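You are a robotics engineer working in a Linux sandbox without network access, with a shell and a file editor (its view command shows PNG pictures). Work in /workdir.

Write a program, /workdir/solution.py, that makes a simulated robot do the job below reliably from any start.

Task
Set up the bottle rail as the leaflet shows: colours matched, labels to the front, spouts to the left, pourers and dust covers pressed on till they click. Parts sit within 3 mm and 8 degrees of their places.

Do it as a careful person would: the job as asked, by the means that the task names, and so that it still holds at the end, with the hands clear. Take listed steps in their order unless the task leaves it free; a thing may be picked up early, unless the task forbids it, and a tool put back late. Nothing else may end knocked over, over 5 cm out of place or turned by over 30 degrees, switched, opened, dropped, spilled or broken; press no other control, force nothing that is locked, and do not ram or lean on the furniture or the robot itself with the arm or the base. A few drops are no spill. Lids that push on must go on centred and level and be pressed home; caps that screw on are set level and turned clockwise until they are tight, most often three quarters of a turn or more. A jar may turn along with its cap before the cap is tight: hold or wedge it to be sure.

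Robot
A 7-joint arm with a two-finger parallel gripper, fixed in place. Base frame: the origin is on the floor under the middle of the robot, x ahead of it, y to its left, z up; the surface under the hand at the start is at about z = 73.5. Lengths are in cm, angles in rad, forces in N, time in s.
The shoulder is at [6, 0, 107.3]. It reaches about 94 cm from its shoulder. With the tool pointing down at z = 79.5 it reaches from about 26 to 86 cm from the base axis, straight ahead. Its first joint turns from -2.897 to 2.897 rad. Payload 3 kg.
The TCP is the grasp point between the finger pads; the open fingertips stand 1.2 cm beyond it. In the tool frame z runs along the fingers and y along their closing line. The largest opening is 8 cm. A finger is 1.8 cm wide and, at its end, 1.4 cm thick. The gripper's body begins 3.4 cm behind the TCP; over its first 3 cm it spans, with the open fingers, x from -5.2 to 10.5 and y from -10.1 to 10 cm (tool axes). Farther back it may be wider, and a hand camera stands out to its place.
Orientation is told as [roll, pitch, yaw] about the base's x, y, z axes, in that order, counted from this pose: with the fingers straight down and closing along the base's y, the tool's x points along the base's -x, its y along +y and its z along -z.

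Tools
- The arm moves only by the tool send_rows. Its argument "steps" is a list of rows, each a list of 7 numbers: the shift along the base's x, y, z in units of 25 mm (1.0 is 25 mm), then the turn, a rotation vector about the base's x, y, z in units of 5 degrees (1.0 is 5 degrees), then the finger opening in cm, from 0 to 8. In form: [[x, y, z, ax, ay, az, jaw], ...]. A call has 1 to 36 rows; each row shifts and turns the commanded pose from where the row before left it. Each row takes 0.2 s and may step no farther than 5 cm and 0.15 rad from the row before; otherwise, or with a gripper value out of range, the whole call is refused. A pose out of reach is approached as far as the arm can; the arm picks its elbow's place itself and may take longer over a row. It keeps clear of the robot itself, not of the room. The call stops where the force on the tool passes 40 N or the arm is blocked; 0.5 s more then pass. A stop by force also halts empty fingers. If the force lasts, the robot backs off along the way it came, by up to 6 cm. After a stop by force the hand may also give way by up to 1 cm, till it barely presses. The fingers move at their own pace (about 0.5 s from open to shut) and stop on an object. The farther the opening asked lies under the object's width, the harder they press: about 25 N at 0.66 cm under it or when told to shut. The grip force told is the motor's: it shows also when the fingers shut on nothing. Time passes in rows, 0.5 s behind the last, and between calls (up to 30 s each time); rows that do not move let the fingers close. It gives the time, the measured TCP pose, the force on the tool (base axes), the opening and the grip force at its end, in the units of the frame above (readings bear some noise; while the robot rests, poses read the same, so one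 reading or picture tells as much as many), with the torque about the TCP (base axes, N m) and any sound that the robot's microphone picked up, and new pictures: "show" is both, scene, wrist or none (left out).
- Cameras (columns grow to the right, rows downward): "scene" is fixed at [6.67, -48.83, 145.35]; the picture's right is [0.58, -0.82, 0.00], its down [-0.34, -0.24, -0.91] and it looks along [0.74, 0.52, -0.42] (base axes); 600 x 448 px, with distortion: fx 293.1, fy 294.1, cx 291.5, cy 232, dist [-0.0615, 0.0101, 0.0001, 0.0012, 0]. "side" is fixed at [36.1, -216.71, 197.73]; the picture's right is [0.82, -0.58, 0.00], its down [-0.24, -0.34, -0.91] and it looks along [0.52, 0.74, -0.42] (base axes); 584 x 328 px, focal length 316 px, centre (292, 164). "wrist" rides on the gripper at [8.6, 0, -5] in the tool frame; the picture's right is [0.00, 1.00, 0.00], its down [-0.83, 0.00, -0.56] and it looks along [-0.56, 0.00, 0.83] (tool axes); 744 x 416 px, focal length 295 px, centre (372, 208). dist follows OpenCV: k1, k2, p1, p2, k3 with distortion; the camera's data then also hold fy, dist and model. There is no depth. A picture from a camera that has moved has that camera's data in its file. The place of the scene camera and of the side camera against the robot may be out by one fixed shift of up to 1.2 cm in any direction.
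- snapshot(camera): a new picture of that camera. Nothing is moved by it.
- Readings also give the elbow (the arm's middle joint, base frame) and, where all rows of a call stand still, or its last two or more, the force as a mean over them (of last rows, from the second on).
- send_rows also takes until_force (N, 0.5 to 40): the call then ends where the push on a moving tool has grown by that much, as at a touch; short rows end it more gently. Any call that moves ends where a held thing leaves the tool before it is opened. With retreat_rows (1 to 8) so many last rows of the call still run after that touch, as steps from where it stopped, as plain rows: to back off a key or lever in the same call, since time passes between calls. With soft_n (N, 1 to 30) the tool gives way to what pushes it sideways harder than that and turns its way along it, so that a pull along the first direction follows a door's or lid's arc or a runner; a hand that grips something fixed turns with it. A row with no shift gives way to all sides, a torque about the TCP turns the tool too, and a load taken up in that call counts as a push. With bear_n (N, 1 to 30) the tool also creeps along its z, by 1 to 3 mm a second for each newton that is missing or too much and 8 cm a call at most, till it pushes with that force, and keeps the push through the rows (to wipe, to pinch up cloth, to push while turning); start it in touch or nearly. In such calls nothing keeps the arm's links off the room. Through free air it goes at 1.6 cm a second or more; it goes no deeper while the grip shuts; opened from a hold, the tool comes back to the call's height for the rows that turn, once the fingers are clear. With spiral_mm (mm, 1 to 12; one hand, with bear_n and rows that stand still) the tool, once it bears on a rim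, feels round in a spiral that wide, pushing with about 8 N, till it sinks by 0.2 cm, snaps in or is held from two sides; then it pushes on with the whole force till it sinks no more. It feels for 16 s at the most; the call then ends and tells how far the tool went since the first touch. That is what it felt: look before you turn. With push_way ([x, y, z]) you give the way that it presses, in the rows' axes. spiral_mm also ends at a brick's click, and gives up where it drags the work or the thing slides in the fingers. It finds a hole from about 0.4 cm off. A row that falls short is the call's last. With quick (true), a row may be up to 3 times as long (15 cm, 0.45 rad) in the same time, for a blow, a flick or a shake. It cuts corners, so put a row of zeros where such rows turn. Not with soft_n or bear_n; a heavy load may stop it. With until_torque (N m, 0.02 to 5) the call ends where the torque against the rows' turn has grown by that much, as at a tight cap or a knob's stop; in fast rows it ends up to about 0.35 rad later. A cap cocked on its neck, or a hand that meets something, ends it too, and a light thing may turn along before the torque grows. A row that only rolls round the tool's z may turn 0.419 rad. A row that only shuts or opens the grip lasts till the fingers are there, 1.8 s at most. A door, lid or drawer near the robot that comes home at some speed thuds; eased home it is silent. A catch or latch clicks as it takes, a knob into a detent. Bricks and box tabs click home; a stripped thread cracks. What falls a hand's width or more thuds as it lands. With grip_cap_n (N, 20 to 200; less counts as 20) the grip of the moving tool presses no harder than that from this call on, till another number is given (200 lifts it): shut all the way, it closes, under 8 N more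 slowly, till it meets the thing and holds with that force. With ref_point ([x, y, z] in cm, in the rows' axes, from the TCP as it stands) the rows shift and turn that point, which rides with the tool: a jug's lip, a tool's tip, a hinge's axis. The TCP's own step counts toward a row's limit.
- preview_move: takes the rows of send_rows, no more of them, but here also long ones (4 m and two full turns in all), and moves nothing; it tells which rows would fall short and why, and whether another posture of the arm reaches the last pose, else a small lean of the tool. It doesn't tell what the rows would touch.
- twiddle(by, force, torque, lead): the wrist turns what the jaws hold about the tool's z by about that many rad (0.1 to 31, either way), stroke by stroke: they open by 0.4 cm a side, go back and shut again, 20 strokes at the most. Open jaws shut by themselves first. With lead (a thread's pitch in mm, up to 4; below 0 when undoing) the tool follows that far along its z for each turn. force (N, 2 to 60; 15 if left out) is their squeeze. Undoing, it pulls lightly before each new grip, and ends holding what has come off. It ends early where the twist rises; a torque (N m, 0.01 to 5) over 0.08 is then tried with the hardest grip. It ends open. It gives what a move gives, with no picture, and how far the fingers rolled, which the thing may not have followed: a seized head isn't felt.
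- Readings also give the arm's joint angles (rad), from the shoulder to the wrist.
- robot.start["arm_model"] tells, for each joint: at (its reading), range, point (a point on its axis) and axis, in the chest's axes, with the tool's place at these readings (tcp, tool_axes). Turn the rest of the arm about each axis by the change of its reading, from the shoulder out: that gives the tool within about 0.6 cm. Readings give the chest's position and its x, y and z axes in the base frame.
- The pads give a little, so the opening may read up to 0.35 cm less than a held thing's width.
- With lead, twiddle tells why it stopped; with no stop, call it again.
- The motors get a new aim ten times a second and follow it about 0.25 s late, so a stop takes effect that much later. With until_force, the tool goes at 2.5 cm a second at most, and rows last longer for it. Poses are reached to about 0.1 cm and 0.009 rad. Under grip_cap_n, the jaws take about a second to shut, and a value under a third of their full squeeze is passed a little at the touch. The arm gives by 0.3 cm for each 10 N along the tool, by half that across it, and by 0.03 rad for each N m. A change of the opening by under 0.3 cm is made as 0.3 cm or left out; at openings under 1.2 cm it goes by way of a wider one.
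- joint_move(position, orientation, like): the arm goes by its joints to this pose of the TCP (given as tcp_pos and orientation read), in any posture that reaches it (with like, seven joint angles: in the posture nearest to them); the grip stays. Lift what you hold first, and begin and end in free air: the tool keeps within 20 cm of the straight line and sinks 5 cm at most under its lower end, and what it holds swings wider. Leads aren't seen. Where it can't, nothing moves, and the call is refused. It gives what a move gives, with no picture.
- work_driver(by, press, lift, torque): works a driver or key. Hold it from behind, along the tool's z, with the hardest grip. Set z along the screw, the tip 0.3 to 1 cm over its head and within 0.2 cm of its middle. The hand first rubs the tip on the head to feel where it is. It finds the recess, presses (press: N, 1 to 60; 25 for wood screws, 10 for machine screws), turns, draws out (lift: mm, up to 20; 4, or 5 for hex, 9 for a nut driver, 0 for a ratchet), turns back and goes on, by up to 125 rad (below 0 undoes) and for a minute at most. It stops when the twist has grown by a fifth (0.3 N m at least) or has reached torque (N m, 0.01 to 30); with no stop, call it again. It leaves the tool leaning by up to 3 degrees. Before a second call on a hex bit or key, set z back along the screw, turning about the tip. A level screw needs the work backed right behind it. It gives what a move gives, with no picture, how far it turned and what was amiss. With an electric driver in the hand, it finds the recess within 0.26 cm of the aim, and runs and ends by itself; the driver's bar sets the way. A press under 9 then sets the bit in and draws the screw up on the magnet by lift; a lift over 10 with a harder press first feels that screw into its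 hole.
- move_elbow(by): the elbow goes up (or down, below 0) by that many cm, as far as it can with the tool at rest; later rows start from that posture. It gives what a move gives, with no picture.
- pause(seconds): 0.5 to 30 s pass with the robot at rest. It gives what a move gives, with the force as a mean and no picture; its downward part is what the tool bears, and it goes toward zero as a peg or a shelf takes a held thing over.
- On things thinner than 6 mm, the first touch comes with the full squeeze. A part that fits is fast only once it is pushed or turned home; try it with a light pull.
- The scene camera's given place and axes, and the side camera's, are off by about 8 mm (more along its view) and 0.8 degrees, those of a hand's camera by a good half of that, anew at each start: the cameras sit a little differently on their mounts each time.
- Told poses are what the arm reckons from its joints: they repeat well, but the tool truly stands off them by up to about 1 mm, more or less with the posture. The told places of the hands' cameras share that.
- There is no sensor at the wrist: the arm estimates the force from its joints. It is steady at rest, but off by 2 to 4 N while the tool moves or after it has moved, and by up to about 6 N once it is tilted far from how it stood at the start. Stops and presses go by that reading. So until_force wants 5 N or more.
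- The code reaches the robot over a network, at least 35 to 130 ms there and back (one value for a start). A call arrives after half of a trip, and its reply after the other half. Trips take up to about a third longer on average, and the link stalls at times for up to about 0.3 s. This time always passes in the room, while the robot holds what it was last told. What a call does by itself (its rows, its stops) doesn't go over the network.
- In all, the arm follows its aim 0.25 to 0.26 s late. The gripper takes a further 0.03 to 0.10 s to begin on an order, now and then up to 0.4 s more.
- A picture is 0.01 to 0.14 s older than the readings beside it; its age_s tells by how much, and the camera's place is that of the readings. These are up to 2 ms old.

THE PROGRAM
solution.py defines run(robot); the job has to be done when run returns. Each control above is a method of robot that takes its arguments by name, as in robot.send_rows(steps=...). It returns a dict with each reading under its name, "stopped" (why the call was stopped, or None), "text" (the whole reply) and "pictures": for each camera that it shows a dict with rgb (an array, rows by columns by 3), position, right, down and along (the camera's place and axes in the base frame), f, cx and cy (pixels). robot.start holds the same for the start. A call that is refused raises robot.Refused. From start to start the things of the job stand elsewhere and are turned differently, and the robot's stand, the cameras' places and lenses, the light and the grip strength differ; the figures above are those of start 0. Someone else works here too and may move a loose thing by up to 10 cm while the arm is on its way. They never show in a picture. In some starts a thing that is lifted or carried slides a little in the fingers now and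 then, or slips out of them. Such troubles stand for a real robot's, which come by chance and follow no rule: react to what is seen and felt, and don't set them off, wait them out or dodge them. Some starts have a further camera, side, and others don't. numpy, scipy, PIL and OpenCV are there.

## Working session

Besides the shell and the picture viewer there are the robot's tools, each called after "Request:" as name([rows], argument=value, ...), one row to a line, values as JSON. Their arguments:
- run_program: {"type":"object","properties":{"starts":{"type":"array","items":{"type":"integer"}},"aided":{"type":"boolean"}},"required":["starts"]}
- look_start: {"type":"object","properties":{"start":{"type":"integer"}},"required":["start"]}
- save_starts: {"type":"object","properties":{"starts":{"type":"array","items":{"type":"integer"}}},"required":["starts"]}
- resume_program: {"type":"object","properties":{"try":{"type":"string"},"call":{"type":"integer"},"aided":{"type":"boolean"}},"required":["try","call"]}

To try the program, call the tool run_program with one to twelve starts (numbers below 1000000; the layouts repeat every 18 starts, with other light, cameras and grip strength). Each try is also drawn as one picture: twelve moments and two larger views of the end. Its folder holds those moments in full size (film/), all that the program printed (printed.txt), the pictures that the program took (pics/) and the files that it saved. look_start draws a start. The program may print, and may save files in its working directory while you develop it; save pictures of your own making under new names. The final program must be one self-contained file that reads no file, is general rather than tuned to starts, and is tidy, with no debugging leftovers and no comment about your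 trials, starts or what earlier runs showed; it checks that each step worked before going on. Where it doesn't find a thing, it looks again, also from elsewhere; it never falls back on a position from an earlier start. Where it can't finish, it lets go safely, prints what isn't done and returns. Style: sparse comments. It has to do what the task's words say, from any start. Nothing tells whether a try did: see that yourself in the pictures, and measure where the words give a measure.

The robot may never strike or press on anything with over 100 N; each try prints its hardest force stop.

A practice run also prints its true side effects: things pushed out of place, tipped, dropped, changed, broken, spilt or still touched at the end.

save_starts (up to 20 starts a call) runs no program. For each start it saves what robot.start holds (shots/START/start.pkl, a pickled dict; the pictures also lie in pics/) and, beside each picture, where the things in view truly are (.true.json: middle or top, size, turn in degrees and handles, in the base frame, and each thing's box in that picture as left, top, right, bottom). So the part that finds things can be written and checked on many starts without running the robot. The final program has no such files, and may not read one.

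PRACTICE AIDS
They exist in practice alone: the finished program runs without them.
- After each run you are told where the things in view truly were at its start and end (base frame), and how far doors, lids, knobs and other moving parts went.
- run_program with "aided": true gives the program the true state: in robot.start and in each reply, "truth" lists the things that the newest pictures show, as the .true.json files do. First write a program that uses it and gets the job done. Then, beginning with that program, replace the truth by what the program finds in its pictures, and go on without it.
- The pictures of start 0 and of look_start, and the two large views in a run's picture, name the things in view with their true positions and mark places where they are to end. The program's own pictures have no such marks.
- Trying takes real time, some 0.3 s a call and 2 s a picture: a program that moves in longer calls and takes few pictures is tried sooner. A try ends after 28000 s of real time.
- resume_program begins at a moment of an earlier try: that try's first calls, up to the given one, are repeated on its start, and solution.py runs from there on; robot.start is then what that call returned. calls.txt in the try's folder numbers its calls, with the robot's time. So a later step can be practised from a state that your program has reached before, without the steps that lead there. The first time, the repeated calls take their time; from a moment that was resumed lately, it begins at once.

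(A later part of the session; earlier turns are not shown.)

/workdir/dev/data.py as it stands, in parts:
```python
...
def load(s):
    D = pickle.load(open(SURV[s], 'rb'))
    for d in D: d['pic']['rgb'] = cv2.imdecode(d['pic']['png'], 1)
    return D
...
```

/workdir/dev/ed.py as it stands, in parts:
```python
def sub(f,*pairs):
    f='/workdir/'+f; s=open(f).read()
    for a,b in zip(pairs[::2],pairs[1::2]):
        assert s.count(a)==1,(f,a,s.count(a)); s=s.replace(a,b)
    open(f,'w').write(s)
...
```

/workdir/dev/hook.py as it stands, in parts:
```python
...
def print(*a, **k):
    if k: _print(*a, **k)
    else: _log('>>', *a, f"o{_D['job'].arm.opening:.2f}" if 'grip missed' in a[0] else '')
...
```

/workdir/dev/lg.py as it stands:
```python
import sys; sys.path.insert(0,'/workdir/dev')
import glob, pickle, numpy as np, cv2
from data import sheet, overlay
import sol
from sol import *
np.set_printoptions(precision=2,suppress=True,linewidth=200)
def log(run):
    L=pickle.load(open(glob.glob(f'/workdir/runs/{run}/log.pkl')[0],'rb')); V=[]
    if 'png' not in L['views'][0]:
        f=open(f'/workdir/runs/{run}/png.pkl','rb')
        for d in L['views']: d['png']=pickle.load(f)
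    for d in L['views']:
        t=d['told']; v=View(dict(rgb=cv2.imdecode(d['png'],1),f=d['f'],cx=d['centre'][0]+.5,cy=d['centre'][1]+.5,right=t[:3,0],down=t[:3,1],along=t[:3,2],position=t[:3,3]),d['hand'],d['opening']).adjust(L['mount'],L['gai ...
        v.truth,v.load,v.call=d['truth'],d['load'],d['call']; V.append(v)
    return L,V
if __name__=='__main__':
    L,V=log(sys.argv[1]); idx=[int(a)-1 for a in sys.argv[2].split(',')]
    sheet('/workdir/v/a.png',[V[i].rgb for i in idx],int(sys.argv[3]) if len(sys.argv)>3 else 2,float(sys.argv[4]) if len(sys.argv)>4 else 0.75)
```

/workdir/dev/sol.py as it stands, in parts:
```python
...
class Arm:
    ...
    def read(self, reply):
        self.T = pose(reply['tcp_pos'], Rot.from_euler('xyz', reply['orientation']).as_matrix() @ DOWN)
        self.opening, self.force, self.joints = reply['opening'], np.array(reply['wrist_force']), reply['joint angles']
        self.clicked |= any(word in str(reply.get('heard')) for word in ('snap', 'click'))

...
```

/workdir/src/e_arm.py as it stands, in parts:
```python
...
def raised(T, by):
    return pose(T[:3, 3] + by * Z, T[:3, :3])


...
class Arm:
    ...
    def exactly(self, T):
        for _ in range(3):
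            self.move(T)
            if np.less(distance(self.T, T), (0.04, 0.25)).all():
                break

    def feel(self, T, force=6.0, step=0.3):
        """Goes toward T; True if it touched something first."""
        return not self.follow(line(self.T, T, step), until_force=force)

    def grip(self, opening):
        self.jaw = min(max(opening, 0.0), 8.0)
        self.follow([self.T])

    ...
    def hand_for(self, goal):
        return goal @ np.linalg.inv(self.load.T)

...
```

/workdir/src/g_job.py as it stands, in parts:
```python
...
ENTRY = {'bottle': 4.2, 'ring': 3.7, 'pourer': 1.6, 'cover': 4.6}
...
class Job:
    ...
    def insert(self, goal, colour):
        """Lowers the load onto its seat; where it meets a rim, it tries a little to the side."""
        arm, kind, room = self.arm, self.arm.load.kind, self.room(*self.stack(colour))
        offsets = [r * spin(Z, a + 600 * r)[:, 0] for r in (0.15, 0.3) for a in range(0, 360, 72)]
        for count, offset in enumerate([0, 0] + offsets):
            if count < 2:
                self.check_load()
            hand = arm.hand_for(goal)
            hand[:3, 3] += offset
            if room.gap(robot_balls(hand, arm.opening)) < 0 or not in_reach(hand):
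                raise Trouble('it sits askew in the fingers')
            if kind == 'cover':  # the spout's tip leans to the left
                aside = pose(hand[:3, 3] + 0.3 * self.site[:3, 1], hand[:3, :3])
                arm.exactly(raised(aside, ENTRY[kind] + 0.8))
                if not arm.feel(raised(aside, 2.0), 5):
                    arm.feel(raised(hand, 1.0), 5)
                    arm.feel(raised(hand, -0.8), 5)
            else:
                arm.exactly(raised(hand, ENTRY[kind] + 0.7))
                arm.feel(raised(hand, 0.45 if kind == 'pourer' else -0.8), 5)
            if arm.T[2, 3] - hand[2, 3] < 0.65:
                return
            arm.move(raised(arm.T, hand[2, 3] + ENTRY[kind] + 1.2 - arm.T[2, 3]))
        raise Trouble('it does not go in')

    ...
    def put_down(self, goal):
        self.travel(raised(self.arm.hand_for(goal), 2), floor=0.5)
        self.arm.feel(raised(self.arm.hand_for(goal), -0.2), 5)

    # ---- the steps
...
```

View /workdir/runs/027_start188/film.png

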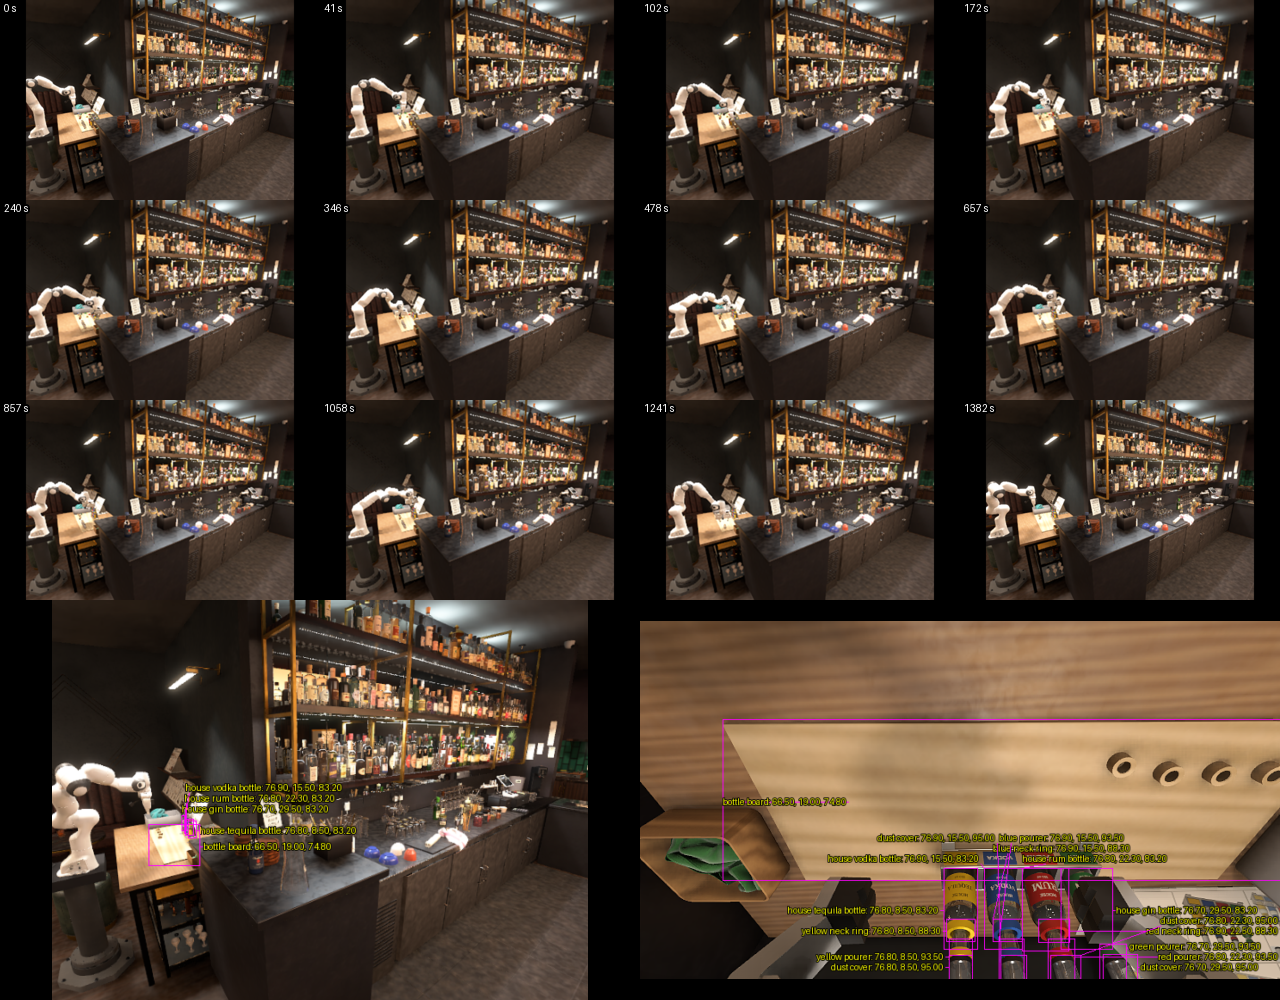

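```bash
cd /workdir/runs; sed -n 42,62p 027_start182/log.txt | cut -c1-260; echo; sed -n 50,60p 027_start183/log.txt | cut -c1-260; echo; sed -n 30,38p 027_start188/log.txt | cut -c1-260; echo; sed -n 150,172p 027_start185/log.txt | cut -c1-200
```

```text
[194 v51]   insert  89.12*(-3,-1,0)
[198 v52] inspect green ring [71.83 34.44 88.34] 1 m0.45 err [0.03 0.04 0.04] tilt 0
[198 v52] == advance ring green True
[202 v54] inspect red ring [70.83 59.21 75.06] 0 m0.91 err [0.03 0.01 0.06] tilt 0
[203 v54]   plan [70.6  59.01 76.13] yaw 42 pitch 31 open 5.6 -> [71.95 27.32 89.43] yaw 113 pitch 31
[214 v55]   picked 4.09 held [0.33 0.03 1.06]
[216 v56]   load err [ 0.07 -0.12 -0.05] tilt 0 | moved [0.04 0.01 0.06] [ 0.2  0.5 -0.3] m0.65
[222 v57]   load err [ 0.04 -0.16  0.02] tilt 1 | moved [ 0.02  0.01 -0.05] [-0.2  0.8  0.2] m0.69
[277 v57] >> red ring: it does not go in 
[279 v57]   put_down  93.09*(0,1,0) 93.10*(-2,1,-0) 93.03*(1,1,1) 92.88*(1,1,1) 92.29*(0,-1,1) 93.45*(1,0,1) 93.01*(-1,-1,-1) 93.06*(-1,0,1) 93.40*(-1,-0,1) 93.35*(2,2,1) 93.21*(-1,-0,3) 92.99*(-2,-0,1) 76.33*(-2,-1,0)
[290 v61] search gp(53,52|0.71) bp(53,60|0.70) yp(53,45|0.55) Nc(51,13|0.58) Nc(51,6|0.54) Nc(51,-8|0.47) Nc(51,-1|0.45) rr(60,28|0.69) rp(51,37|0.49) br(74,42|0.61)
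[294 v63] inspect red ring [59.95 28.03 75.06] 0 m0.94 err [0.05 0.03 0.06] tilt 0
[295 v63]   plan [59.95 28.03 75.84] yaw 0 pitch -0 open 5.6 -> [71.83 27.6  89.14] yaw 91 pitch -0
[306 v64]   picked 4.12 held [0.04 0.01 0.78]
[308 v65]   load err [ 0.06  0.02 -0.1 ] tilt 0 | moved [-0.13  0.01  0.13] [ 0.1 -0.7  0.1] m0.81
[312 v65]   insert  89.16*(-2,-0,0)
[316 v66] inspect red ring [71.81 27.63 88.43] 91 m0.59 err [0.01 0.03 0.13] tilt 0
[316 v66] == advance ring red True
[320 v68] inspect blue ring [74.45 42.11 75.06] 0 m0.93 err [0.05 0.01 0.06] tilt 0
[321 v68]   plan [74.43 42.13 76.08] yaw 132 pitch -20 open 5.6 -> [71.9  20.51 89.38] yaw 54 pitch -20
[332 v69]   picked 4.0 held [-0.39 -0.03  1.05]

[224 v57] inspect red ring [71.81 22.61 88.32] 10 m0.61 err [-0.19  0.01  0.02] tilt 0
[224 v57] == advance ring red True
[228 v59] inspect blue ring [71.33 41.34 75.  ] 0 m0.87 err [-0.07 -0.06 -0.  ] tilt 0
[229 v59]   plan [71.33 41.34 75.78] yaw 48 pitch -0 open 5.6 -> [71.76 15.55 89.08] yaw 48 pitch -0
[240 v60] >> blue ring: the grip missed o0.00
[250 v64] search Nc(51,1|0.68) Nc(51,8|0.62) Nc(51,-6|0.61) Nc(51,-13|0.44) gp(52,47|0.55) rp(51,32|0.51) br(65,44|0.92) bp(54,61L90|0.65) yp(52,39|0.51)
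[254 v66] inspect blue ring [64.73 44.23 75.  ] 0 m0.89 err [-0.07 -0.07 -0.  ] tilt 0
[255 v66]   plan [64.73 44.23 75.78] yaw 12 pitch -0 open 5.6 -> [71.76 15.55 89.08] yaw 102 pitch -0
[266 v67]   picked 4.02 held [0.03 0.07 0.83]
[268 v68]   load err [-0.11 -0.1  -0.09] tilt 0 | moved [-0.11  0.02 -0.02] [ 0.1 -0.5 -0.1] m0.83
[272 v68]   insert  89.12*(-1,-1,-0)

[148 v42] == advance bottle green True
[152 v44] inspect yellow ring [67.53 34.99 74.99] 0 m0.90 err [ 0.03 -0.01 -0.01] tilt 0
[153 v44]   plan [67.53 34.99 75.77] yaw 114 pitch -0 open 5.6 -> [76.92  8.52 89.07] yaw 42 pitch -0
[164 v45] >> yellow ring: the grip missed o0.00
[174 v49] search Nc(56,-6|0.64) Nc(56,-13|0.54) gr(69,58|0.95) gp(61,52L90|0.77) rr(74,46|0.97) rp(56,32|0.66) br(76,37|0.91) bp(57,60L90|0.63) yr(60,35|0.91) yp(58,40|0.69) Nc(56,8|0.66) Nc(56,1|0.53)
[178 v51] inspect yellow ring [59.73 34.52 74.99] 0 m0.58 err [ 0.03  0.02 -0.01] tilt 0
[179 v51]   plan [59.73 34.52 75.77] yaw 66 pitch -0 open 5.6 -> [76.92  8.52 89.07] yaw 44 pitch -0
[190 v52]   picked 4.0 held [0.01 0.   0.81]
[192 v53]   load err [ 0.04 -0.04 -0.06] tilt 0 | moved [ 0.03 -0.03  0.03] [-0.2 -0.6  0.1] m0.87

[686 v146]   picked 3.02 held [ 2.44 -0.01  2.88]
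[688 v147]   load err [-0.07 -0.1  -0.03] tilt 0 | moved [ 0.12 -0.03 -0.07] [ 1.   0.8 -0.7] m0.58
[692 v147]   insert  98.33(1,-2,0) 97.35(1,-0,-1) 96.38*(1,-2,1)
[696 v148] inspect  cover [71.57  5.5  92.51] 79 m0.37 err [-0.23 -0.   -0.14] tilt 0
[697 v148]   plan [71.57  5.5  96.11] yaw 30 pitch -0 open 4.8 -> [71.75  5.44 96.12] yaw 40 pitch -0
[708 v149]   picked 2.99 held [-0.  -0.   3.6]
[719 v149]   press click 95.98*(1,-1,1) 95.96(0,-1,8) 95.95(1,-0,13) 95.86(-0,-1,17)
[723 v150] inspect  cover [71.59  5.35 92.45] 89 m0.40 err [-0.21 -0.05 -0.  ] tilt 0
[723 v150] == advance cover blue True
[727 v151]    ! unwound [ 0.28  0.12 -0.04  1.79  0.01  1.23  0.24] [ 64.02  14.01 111.97]
[729 v152] inspect  cover [ 52.75 -26.39  75.94] 144L90 m0.35 err [-0.1  -0.08  0.04] tilt 90
[729 v152]   plan None
[730 v152]   plan [ 50.5  -24.73  76.29] yaw -36 pitch -0 open 4.6 -> [ 53.74 -24.29  76.29] yaw -90 pitch 0
[739 v153]   picked 2.96 held [-2.83 -0.01  0.34]
[741 v153]   put_down  76.28*(0,-2,0)
[747 v155] inspect  cover [ 53.74 -27.31  75.94] 92L90 m0.48 err [-0.14  0.04  0.04] tilt 90
[748 v155]   plan [ 53.63 -23.57  76.2 ] yaw 92 pitch -42 open 4.6 -> [71.56 -1.8  96.25] yaw 60 pitch 48
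[759 v156]   picked 3.02 held [2.58 0.   2.73]
[761 v157]   load err [-0.09 -0.   -0.11] tilt 1 | moved [ 0.07 -0.03 -0.03] [ 0.4  0.4 -0.5] m0.61
[767 v157]   insert  98.21(1,-1,0) 97.37(1,1,-0) 96.24*(1,-0,0)
[771 v157]    ! unwound [ 0.3   0.12 -0.07  1.8   0.01  1.23  0.23] [ 64.03  13.97 111.97]
[773 v158] inspect  cover [71.64 -1.62 92.48] 60 m0.48 err [-0.16 -0.02 -0.17] tilt 0
[774 v158]   plan [71.64 -1.62 96.08] yaw 30 pitch -0 open 4.8 -> [71.69 -1.57 96.12] yaw 60 pitch -0
```

```bash
cd /workdir/runs/027_start182; sed -n 214,232p calls.txt | cut -c1-260; grep -n "bottle" log.txt | grep "inspect red" | cut -c1-200 | head -5; cd /workdir/dev; python - <<'E'
import pickle,numpy as np
np.set_printoptions(precision=2,suppress=True,linewidth=200)
L=pickle.load(open('/workdir/runs/027_start182/log.pkl','rb')); J=L['joints']
print(J[(J[:,0]>213)&(J[:,0]<262)][:,[0,1,2,3,4,5,6,7,8,9,10,11,12,13]])
for v in (55,56): print([(t['name'],t['centre'],t['tilt']) for t in L['views'][v]['truth'] if 'rum' in t['name'] or 'red neck' in t['name']])
E
python lg.py 027_start182 56,57 2 0.9
```

```text
214 414.3 s send_rows
215 420.3 s send_rows
216 420.4 s snapshot
217 421.5 s send_rows
218 422.5 s send_rows
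219 423.5 s send_rows
220 425.2 s send_rows
221 426.2 s send_rows
222 426.3 s snapshot
223 427.4 s send_rows
224 428.4 s send_rows
225 429.4 s send_rows
226 431.0 s send_rows
227 432.0 s send_rows
228 433.0 s send_rows
229 434.0 s send_rows
230 435.0 s send_rows
231 436.6 s send_rows
232 437.6 s send_rows
3:[42 v20] inspect red bottle [60.32 -1.07 74.46] 8 m0.59 err [0.02 0.03 0.11] tilt 0 dyaw -1
8:[66 v24] inspect red bottle [71.83 27.6  74.98] -179 m0.82 err [0.03 0.   0.03] tilt 0 dyaw 1
78:[409 v84] inspect red bottle [71.85 27.67 75.  ] -180 m0.82 err [ 0.05 -0.03  0.05] tilt 0 dyaw 0
81:[432 v87] inspect red bottle [71.82 27.59 75.02] -178 m0.80 err [ 0.02 -0.01  0.07] tilt 0 dyaw 1
163:[802 v169] inspect red bottle [71.84 27.58 74.98] -179 m0.79 err [ 0.04 -0.02  0.03] tilt 0 dyaw 0
[[214.    70.65  59.    76.14  -0.    -0.53   0.73   0.67   1.48   0.18   0.63  -0.28   0.51   0.11]
 [215.    71.89  27.36  94.71  -0.01  -0.54   1.97  -0.35   0.89   0.87   1.45  -0.11   1.07  -1.6 ]
 [217.    71.95  27.37  93.81   0.01  -0.54   1.96  -0.34   0.9    0.86   1.44  -0.12   1.07  -1.6 ]
 [218.    71.95  27.4   94.01   0.01  -0.55   1.96  -0.35   0.9    0.86   1.44  -0.11   1.07  -1.6 ]
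 [219.    71.93  27.41  93.88   0.01  -0.54   1.96  -0.34   0.91   0.86   1.44  -0.11   1.08  -1.6 ]
 [220.    72.    27.37  93.09   0.01  -0.54   1.96  -0.34   0.92   0.85   1.44  -0.12   1.07  -1.61]
 [221.    71.96  27.38  94.45   0.01  -0.54   1.96  -0.34   0.9    0.86   1.43  -0.11   1.09  -1.6 ]
 [223.    71.95  27.44  93.91   0.    -0.56   1.96  -0.35   0.91   0.86   1.44  -0.1    1.07  -1.61]
 [224.    71.98  27.38  93.86  -0.    -0.56   1.97  -0.35   0.91   0.87   1.44  -0.1    1.07  -1.62]
 [225.    71.93  27.51  93.89  -0.    -0.56   1.97  -0.35   0.91   0.87   1.44  -0.1    1.06  -1.61]
 [226.    71.95  27.5   93.1   -0.    -0.56   1.97  -0.34   0.92   0.86   1.45  -0.1    1.05  -1.62]
 [227.    71.92  27.51  94.45  -0.    -0.56   1.97  -0.35   0.9    0.87   1.44  -0.1    1.07  -1.61]
 [228.    71.93  27.49  93.86   0.01  -0.56   1.96  -0.34   0.91   0.86   1.44  -0.1    1.08  -1.61]
 [229.    72.01  27.6   93.86  -0.01  -0.56   1.96  -0.35   0.91   0.86   1.45  -0.1    1.06  -1.61]
 [230.    71.92  27.58  93.95  -0.01  -0.56   1.97  -0.35   0.91   0.87   1.45  -0.1    1.06  -1.61]
 [231.    71.89  27.56  93.03  -0.    -0.56   1.97  -0.34   0.92   0.86   1.45  -0.1    1.05  -1.62]
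 [232.    71.93  27.57  94.37   0.    -0.56   1.97  -0.34   0.91   0.86   1.43  -0.1    1.09  -1.62]
 [233.    71.76  27.49  93.93  -0.01  -0.56   1.96  -0.35   0.9    0.86   1.46  -0.09   1.05  -1.61]
 [234.    71.83  27.49  93.85   0.01  -0.56   1.96  -0.34   0.91   0.86   1.44  -0.1    1.08  -1.62]
 [235.    71.85  27.49  93.95  -0.01  -0.56   1.96  -0.35   0.9    0.86   1.45  -0.1    1.06  -1.61]
 [236.    71.85  27.47  92.88  -0.    -0.56   1.96  -0.34   0.92   0.85   1.46  -0.1    1.04  -1.62]
 [237.    71.86  27.5   94.45  -0.01  -0.56   1.96  -0.35   0.89   0.87   1.45  -0.09   1.06  -1.61]
 [238.    71.81  27.29  93.83  -0.01  -0.56   1.97  -0.35   0.9    0.86   1.45  -0.1    1.06  -1.62]
 [239.    71.85  27.29  93.92   0.01  -0.56   1.96  -0.35   0.9    0.86   1.44  -0.09   1.08  -1.62]
 [240.    71.89  27.29  93.93  -0.01  -0.56   1.96  -0.35   0.9    0.86   1.45  -0.09   1.06  -1.62]
 [241.    71.91  27.36  92.29  -0.01  -0.56   1.96  -0.34   0.92   0.85   1.46  -0.1    1.03  -1.62]
 [242.    71.87  27.32  94.38  -0.01  -0.56   1.96  -0.35   0.89   0.86   1.45  -0.09   1.06  -1.62]
 [243.    72.02  27.31  93.87   0.01  -0.56   1.96  -0.34   0.91   0.85   1.43  -0.09   1.08  -1.62]
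 [244.    72.03  27.3   93.9    0.01  -0.56   1.96  -0.34   0.91   0.85   1.43  -0.09   1.08  -1.62]
 [245.    72.02  27.29  93.9   -0.01  -0.56   1.96  -0.35   0.9    0.86   1.45  -0.09   1.06  -1.62]
 [246.    72.1   27.32  93.45  -0.01  -0.56   1.96  -0.34   0.91   0.85   1.44  -0.09   1.06  -1.62]
 [247.    72.07  27.34  94.38  -0.01  -0.56   1.96  -0.35   0.9    0.86   1.44  -0.09   1.07  -1.62]
 [248.    72.04  27.48  93.91  -0.01  -0.56   1.97  -0.34   0.91   0.86   1.44  -0.09   1.07  -1.62]
 [249.    72.12  27.44  93.82   0.01  -0.56   1.96  -0.34   0.91   0.85   1.42  -0.09   1.08  -1.62]
 [250.    72.12  27.43  93.94  -0.01  -0.55   1.96  -0.34   0.9    0.85   1.44  -0.09   1.06  -1.61]
 [251.    72.06  27.44  93.01  -0.01  -0.55   1.96  -0.34   0.91   0.85   1.45  -0.1    1.05  -1.62]
 [252.    72.05  27.45  94.39  -0.    -0.55   1.97  -0.34   0.9    0.85   1.44  -0.09   1.07  -1.62]
 [253.    71.69  27.48  93.89   0.    -0.56   1.96  -0.35   0.9    0.86   1.46  -0.09   1.06  -1.62]
 [254.    71.73  27.4   93.87   0.    -0.56   1.96  -0.35   0.9    0.86   1.46  -0.09   1.06  -1.62]
 [255.    71.6   27.45  93.87   0.    -0.56   1.97  -0.35   0.9    0.86   1.46  -0.09   1.06  -1.62]
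 [256.    71.67  27.46  93.06   0.    -0.56   1.97  -0.34   0.91   0.85   1.46  -0.09   1.05  -1.63]
 [257.    71.58  27.42  94.39   0.    -0.56   1.97  -0.35   0.89   0.86   1.46  -0.08   1.07  -1.62]
 [258.    71.86  27.15  93.93   0.    -0.55   1.97  -0.34   0.9    0.85   1.45  -0.09   1.07  -1.62]
 [259.    71.87  27.11  93.92   0.    -0.56   1.96  -0.35   0.9    0.85   1.45  -0.08   1.07  -1.62]
 [260.    71.86  27.12  93.91  -0.01  -0.56   1.97  -0.35   0.9    0.85   1.45  -0.09   1.06  -1.63]
 [261.    71.85  27.13  93.4   -0.01  -0.56   1.97  -0.35   0.9    0.85   1.45  -0.09   1.06  -1.63]]
[('house rum bottle', [71.8, 27.6, 83.2], 0), ('red neck ring', [71.7, 27.7, 93.6], 0)]
[('house rum bottle', [71.8, 27.6, 83.2], 0), ('red neck ring', [71.8, 27.7, 93.3], 1)]
```

View /workdir/v/a.png

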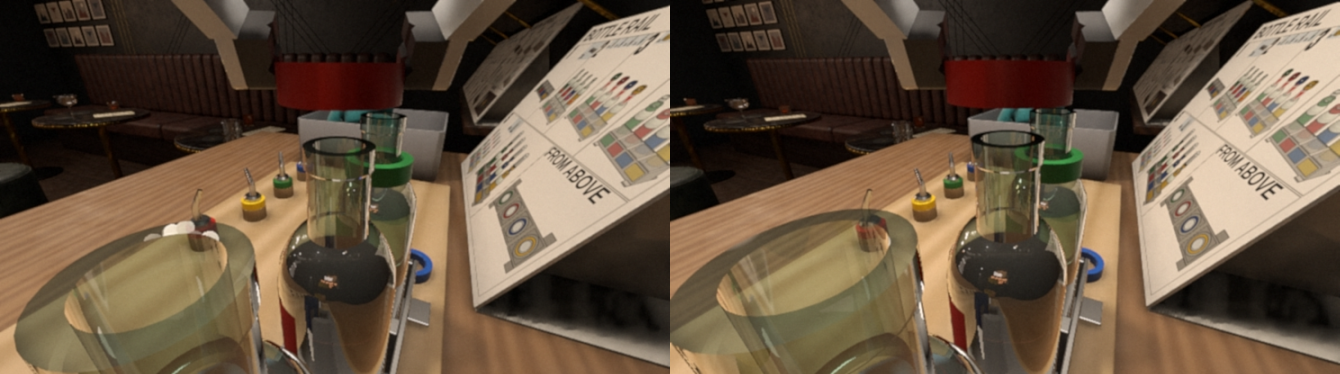

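```bash
cd /workdir; cat > solution.py <<'E'
def run(robot):
    def go(dz,n,**k):
        r=robot.send_rows(steps=[[0,0,dz/n/2.5,0,0,0,0]]*n,**k)
        print(dz,k,r['tcp_pos'],r['wrist_force'],r['opening'],(r['stopped'] or '')[:150]); return r
    print(robot.start['tcp_pos'],robot.start['wrist_force'])
    z=robot.start['tcp_pos'][2]
    for i in range(5):
        r=go(88.7-z,max(1,int((z-88.7)/0.3)),until_force=5); z=r['tcp_pos'][2]
    r=go(98-z,6); z=r['tcp_pos'][2]
    for i in range(3):
        r=go(94-z,12,until_force=5); z=r['tcp_pos'][2]
E
```

```text
(no output)
```

Request:
resume_program(try="027_start182", call=219)

```text
start 182: the program ran to its end; ended at 442 s after 9 calls; force stops 0; side effects: house ring rum is still touched; picture: runs/028_start182/film.png
truly, at the start (base frame, cm): house gin bottle middle [69.0, -8.0, 82.6], turned -78.0 degrees; green neck ring middle [67.5, 46.7, 75.0], turned 88.0 degrees; house rum bottle middle [60.3, -1.1, 82.6], turned 99.0 degrees; house vodka bottle middle [69.0, 2.0, 82.6], turned -65.0 degrees; blue neck ring middle [74.4, 42.1, 75.0], turned 176.0 degrees; house tequila bottle middle [60.5, -13.0, 82.6], turned -98.0 degrees; yellow neck ring middle [45.1, 63.4, 75.0], turned 141.0 degrees; green pourer middle [52.5, 52.0, 78.2], turned -50.0 degrees; dust cover middle [51.0, 13.0, 76.9], turned -90.0 degrees; red pourer middle [51.0, 37.0, 78.2], turned -150.0 degrees; dust cover middle [51.0, 6.0, 76.9], turned -90.0 degrees; blue pourer middle [52.5, 59.5, 78.2], turned -70.0 degrees; dust cover middle [51.0, -1.0, 76.9], turned -90.0 degrees; yellow pourer middle [52.5, 44.5, 78.2], turned -15.0 degrees; dust cover middle [51.0, -8.0, 76.9], turned -90.0 degrees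; small wooden bin middle [67.5, -29.0, 77.2], turned -90.0 degrees
truly, at the end (base frame, cm): house gin bottle middle [71.8, 34.4, 83.2], turned -90.0 degrees; green neck ring middle [71.8, 34.4, 88.3], turned 90.0 degrees; house rum bottle middle [71.8, 27.7, 83.2], turned -90.0 degrees; red neck ring middle [71.8, 27.7, 92.9], turned -74.0 degrees; house vodka bottle middle [71.8, 20.5, 83.2], turned -89.0 degrees; blue neck ring middle [74.4, 42.1, 75.0], turned 176.0 degrees; house tequila bottle middle [71.9, 13.5, 83.2], turned -91.0 degrees; yellow neck ring middle [72.0, 13.5, 88.3], turned 170.0 degrees; green pourer middle [52.5, 52.0, 78.2], turned -50.0 degrees; dust cover middle [51.0, 13.0, 76.9], turned -90.0 degrees; red pourer middle [51.0, 37.0, 78.2], turned -150.0 degrees; dust cover middle [51.0, 6.0, 76.9], turned -90.0 degrees; blue pourer middle [52.5, 59.5, 78.2], turned -70.0 degrees; dust cover middle [51.0, -1.0, 76.9], turned -90.0 degrees; yellow pourer middle [52.5, 44.5, 78.2], turned -15.0 degrees; dust cover middle [51.0, -8.0, 76.9], turned -90.0 degrees
[71.93, 27.43, 93.87] [0.4, 0.4, 1.0]
-5.170000000000002 {'until_force': 5} [72.0, 27.37, 93.05] [0.2, 1.4, 0.4] 4.09 stopped in row 5: the force on the tool changed by as much as was asked; the commanded pose now lies on the row's line, as far along as the tool got
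-4.349999999999994 {'until_force': 5} [71.98, 27.36, 89.49] [-0.9, 0.1, 1.2] 4.09 stopped in row 13: the force on the tool changed by as much as was asked; the commanded pose now lies on the row's line, as far along as the tool got
-0.789999999999992 {'until_force': 5} [72.02, 27.37, 89.49] [-0.4, -0.3, 1.9] 4.09 stopped in row 2: the force on the tool changed by as much as was asked; the commanded pose now lies on the row's line, as far along as the tool got
-0.789999999999992 {'until_force': 5} [72.0, 27.35, 89.48] [-2.2, 0.7, 0.0] 4.09 stopped in row 2: the force on the tool changed by as much as was asked; the commanded pose now lies on the row's line, as far along as the tool got
-0.7800000000000011 {'until_force': 5} [72.02, 27.37, 89.48] [-0.3, 1.3, -0.9] 4.09 stopped in row 2: the force on the tool changed by as much as was asked; the commanded pose now lies on the row's line, as far along as the tool got
8.519999999999996 {} [71.96, 27.34, 97.98] [-1.0, 2.2, -0.7] 4.09 
-3.980000000000004 {'until_force': 5} [71.97, 27.37, 94.02] [0.9, 1.0, -0.3] 4.09 
-0.01999999999999602 {'until_force': 5} [71.98, 27.36, 94.04] [0.8, 1.0, -0.2] 4.09 
-0.04000000000000625 {'until_force': 5} [71.98, 27.36, 94.04] [0.9, 1.0, -0.3] 4.09
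```

```bash
cd /workdir/dev; python - <<'E'
from ed import *
sub('src/e_arm.py',
"""    def grip(self, opening):
""","""    def lower(self, T, beyond):
        \"\"\"Goes gently down to T, and so far beyond if it can; False if it comes to rest on the way.\"\"\"
        for _ in range(4):  # one stop alone may be a mere brush
            height = self.T[2, 3]
            self.feel(raised(T, -beyond), 5)
            if self.T[2, 3] - T[2, 3] < 0.65:
                return True
            if height - self.T[2, 3] < 0.15:
                break
        return False

    def grip(self, opening):
""")
sub('src/g_job.py',
"""                if not arm.feel(raised(aside, 2.0), 5):
                    arm.feel(raised(hand, 1.0), 5)
                    arm.feel(raised(hand, -0.8), 5)
            else:
                arm.exactly(raised(hand, ENTRY[kind] + 0.7))
                arm.feel(raised(hand, 0.45 if kind == 'pourer' else -0.8), 5)
            if arm.T[2, 3] - hand[2, 3] < 0.65:
                return
""","""                entered = arm.lower(raised(aside, 2.0), 0)
                if entered:
                    arm.feel(raised(hand, 1.0), 5)
            else:
                arm.exactly(raised(hand, ENTRY[kind] + 0.7))
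                entered = True
            if entered and arm.lower(hand, -0.45 if kind == 'pourer' else 0.8):
                return
""",
"""        self.arm.feel(raised(self.arm.hand_for(goal), -0.2), 5)
""","""        self.arm.lower(self.arm.hand_for(goal), 0.2)
""")
E
./build.sh; sed -n '/def insert/,/def press/p' ../solution.py; python -m pyflakes ../solution.py 2>&1 | head; awk 'length>130' ../solution.py | wc -l; awk 'length>120' ../solution.py | wc -l
```

```text
    def insert(self, goal, colour):
        """Lowers the load onto its seat; where it meets a rim, it tries a little to the side."""
        arm, kind, room = self.arm, self.arm.load.kind, self.room(*self.stack(colour))
        offsets = [r * spin(Z, a + 600 * r)[:, 0] for r in (0.15, 0.3) for a in range(0, 360, 72)]
        for count, offset in enumerate([0, 0] + offsets):
            if count < 2:
                self.check_load()
            hand = arm.hand_for(goal)
            hand[:3, 3] += offset
            if room.gap(robot_balls(hand, arm.opening)) < 0 or not in_reach(hand):
                raise Trouble('it sits askew in the fingers')
            if kind == 'cover':  # the spout's tip leans to the left
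                aside = pose(hand[:3, 3] + 0.3 * self.site[:3, 1], hand[:3, :3])
                arm.exactly(raised(aside, ENTRY[kind] + 0.8))
                entered = arm.lower(raised(aside, 2.0), 0)
                if entered:
                    arm.feel(raised(hand, 1.0), 5)
            else:
                arm.exactly(raised(hand, ENTRY[kind] + 0.7))
                entered = True
            if entered and arm.lower(hand, -0.45 if kind == 'pourer' else 0.8):
                return
            arm.move(raised(arm.T, hand[2, 3] + ENTRY[kind] + 1.2 - arm.T[2, 3]))
        raise Trouble('it does not go in')

    def press(self, colour):
python3.13: No module named pyflakes
5
16
```

```bash
cd /workdir; awk 'length>120 {print FILENAME":"FNR": "$0}' src/*.py; python - <<'E'
import ast,collections,re
src=open('/workdir/solution.py').read(); t=ast.parse(src)
names=collections.Counter(re.findall(r'[A-Za-z_]\w*',src))
defs=set()
for n in ast.walk(t):
    if isinstance(n,(ast.FunctionDef,ast.ClassDef)): defs.add(n.name)
    if isinstance(n,ast.Name) and isinstance(n.ctx,ast.Store): defs.add(n.id)
    if isinstance(n,ast.Attribute) and isinstance(n.ctx,ast.Store): defs.add(n.attr)
    if isinstance(n,ast.arg): defs.add(n.arg)
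print('once:',[d for d in defs if names[d]<2])
for f in ast.walk(t):
    if isinstance(f,ast.FunctionDef):
        st={n.id for n in ast.walk(f) if isinstance(n,ast.Name) and isinstance(n.ctx,ast.Store)}|{a.arg for a in f.args.args}
        ld={n.id for n in ast.walk(f) if isinstance(n,ast.Name) and isinstance(n.ctx,ast.Load)}
        if st-ld-{'_','self'}: print(f.name,st-ld-{'_'})
print([ (n,names[n]) for n in ('X','Y','roll')], re.findall(r'open\(|pickle|truth|imwrite',src))
E
grep -n "tool(.*,.*,.*)" solution.py | head; grep -n "check_load()" solution.py
```

```text
src/c_fit.py:26:         self.box = np.r_[self.box, corners((r * math.cos(a), r), (-r * math.sin(a), r * math.sin(a)), (low, high)) + axis]
src/d_find.py:60:     mask = cv2.morphologyEx(((view.map(tone) > 0.5) * view.map('open')).astype(np.uint8), cv2.MORPH_CLOSE, np.ones((5, 5)))
src/f_plan.py:42:     balls(1.0, (9.2,), (-1.3, 0, 1.3), (-5.7, -6.6)), balls(1.3, (7.3,), (-1, 1), (-7.1,)), balls(1.6, (4.5,), (0,), (-9,)),
src/f_plan.py:90:         to_leaflet = np.maximum(0.85 * (LEAFLET['foot'] + LEAFLET['slope'] * P[:, 2] - P[:, 0]), P[:, 2] - LEAFLET['top'])
src/f_plan.py:124:         for yaw, pitch, slack in itertools.product(range(0, 360, 6), (0, 10, -10, 20, -20, 26, 31, -30, -38, -45), (1.4, 0.8)):
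src/f_plan.py:131:             yield Grasp(abs(off) / 15, pose(place(thing.T, (-0.15, 0, 2.85)), tool(thing.direction + flip + off)), 2.6, 0.72)
src/f_plan.py:147:                 yield Grasp(1.0, pose(thing.p + side * R[:, 1] - 0.7 * np.r_[R[:2, 2], 0] + (pad_depth(pitch) - 0.42) * Z, R), 2.0, 0.6)
src/g_job.py:90:         colour = np.median(np.log(np.concatenate([v.sample('image', v.px(board))[v.sees(board)] for v in every]) + 1), 0)
src/g_job.py:122:             T = pose([*self.seated['bottle', colour].p[:2], T[2, 3]], self.seated['bottle', colour].T[:3, :3] @ spin(Z, -90))
src/g_job.py:204:                   + 3 * sum(np.less(distance(g.hand, bad), (2, 25)).all() for bad in self.bad_holds), g) for g in grasps]
src/g_job.py:260:         shape = {'pourer': pourer_shape(load.colour, 'dark and near'), 'cover': cover_shape(None, None)}.get(load.kind, load.shape)
src/g_job.py:261:         fits = [(fit(shape, hand @ pose(0, spin(Y, swing)) @ load.T, [view], (0.3, 0.08, 0.3, 3, 3, 3), (24, 16) + WIDE, hand), swing)
src/g_job.py:348:         return thing.upright and norm(off[:2]) < 0.6 and abs(off[2]) < 0.45 and (thing.kind == 'ring' or self.firm[thing.kind, colour] > 1)
src/g_job.py:363:         plan = direct or not self.over_rail(thing) and self.plan(thing, shifting_grasps(thing), self.resting_goals(thing))
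src/g_job.py:398:         plan = self.plan(stack[-1], seating_grasps(stack[-1]), [(0, goal @ np.linalg.inv(bottle.T) @ stack[-1].T)], stack)
src/g_job.py:462:         undone = [f'{kind} for the {colour} place' for kind in KINDS for colour in self.order if (kind, colour) not in self.seated]
once: ['run']
[('X', 2), ('Y', 4), ('roll', 2)] []
29:def tool(yaw=0.0, pitch=0.0, roll=0.0):
839:            yield Grasp(abs(off) / 15, pose(place(thing.T, (-0.15, 0, 2.85)), tool(thing.direction + flip + off)), 2.6, 0.72)
842:            yield Grasp(abs(wrap(off)) / 200, pose(thing.p + 14.6 * Z, tool(thing.direction + 180 + off)), 5.5, 2.6)
845:            yield Grasp(1.8 - slack, pose(thing.p + 3.6 * Z, tool(yaw)), 3.0 + slack, 3.0)
1144:                self.check_load()
```

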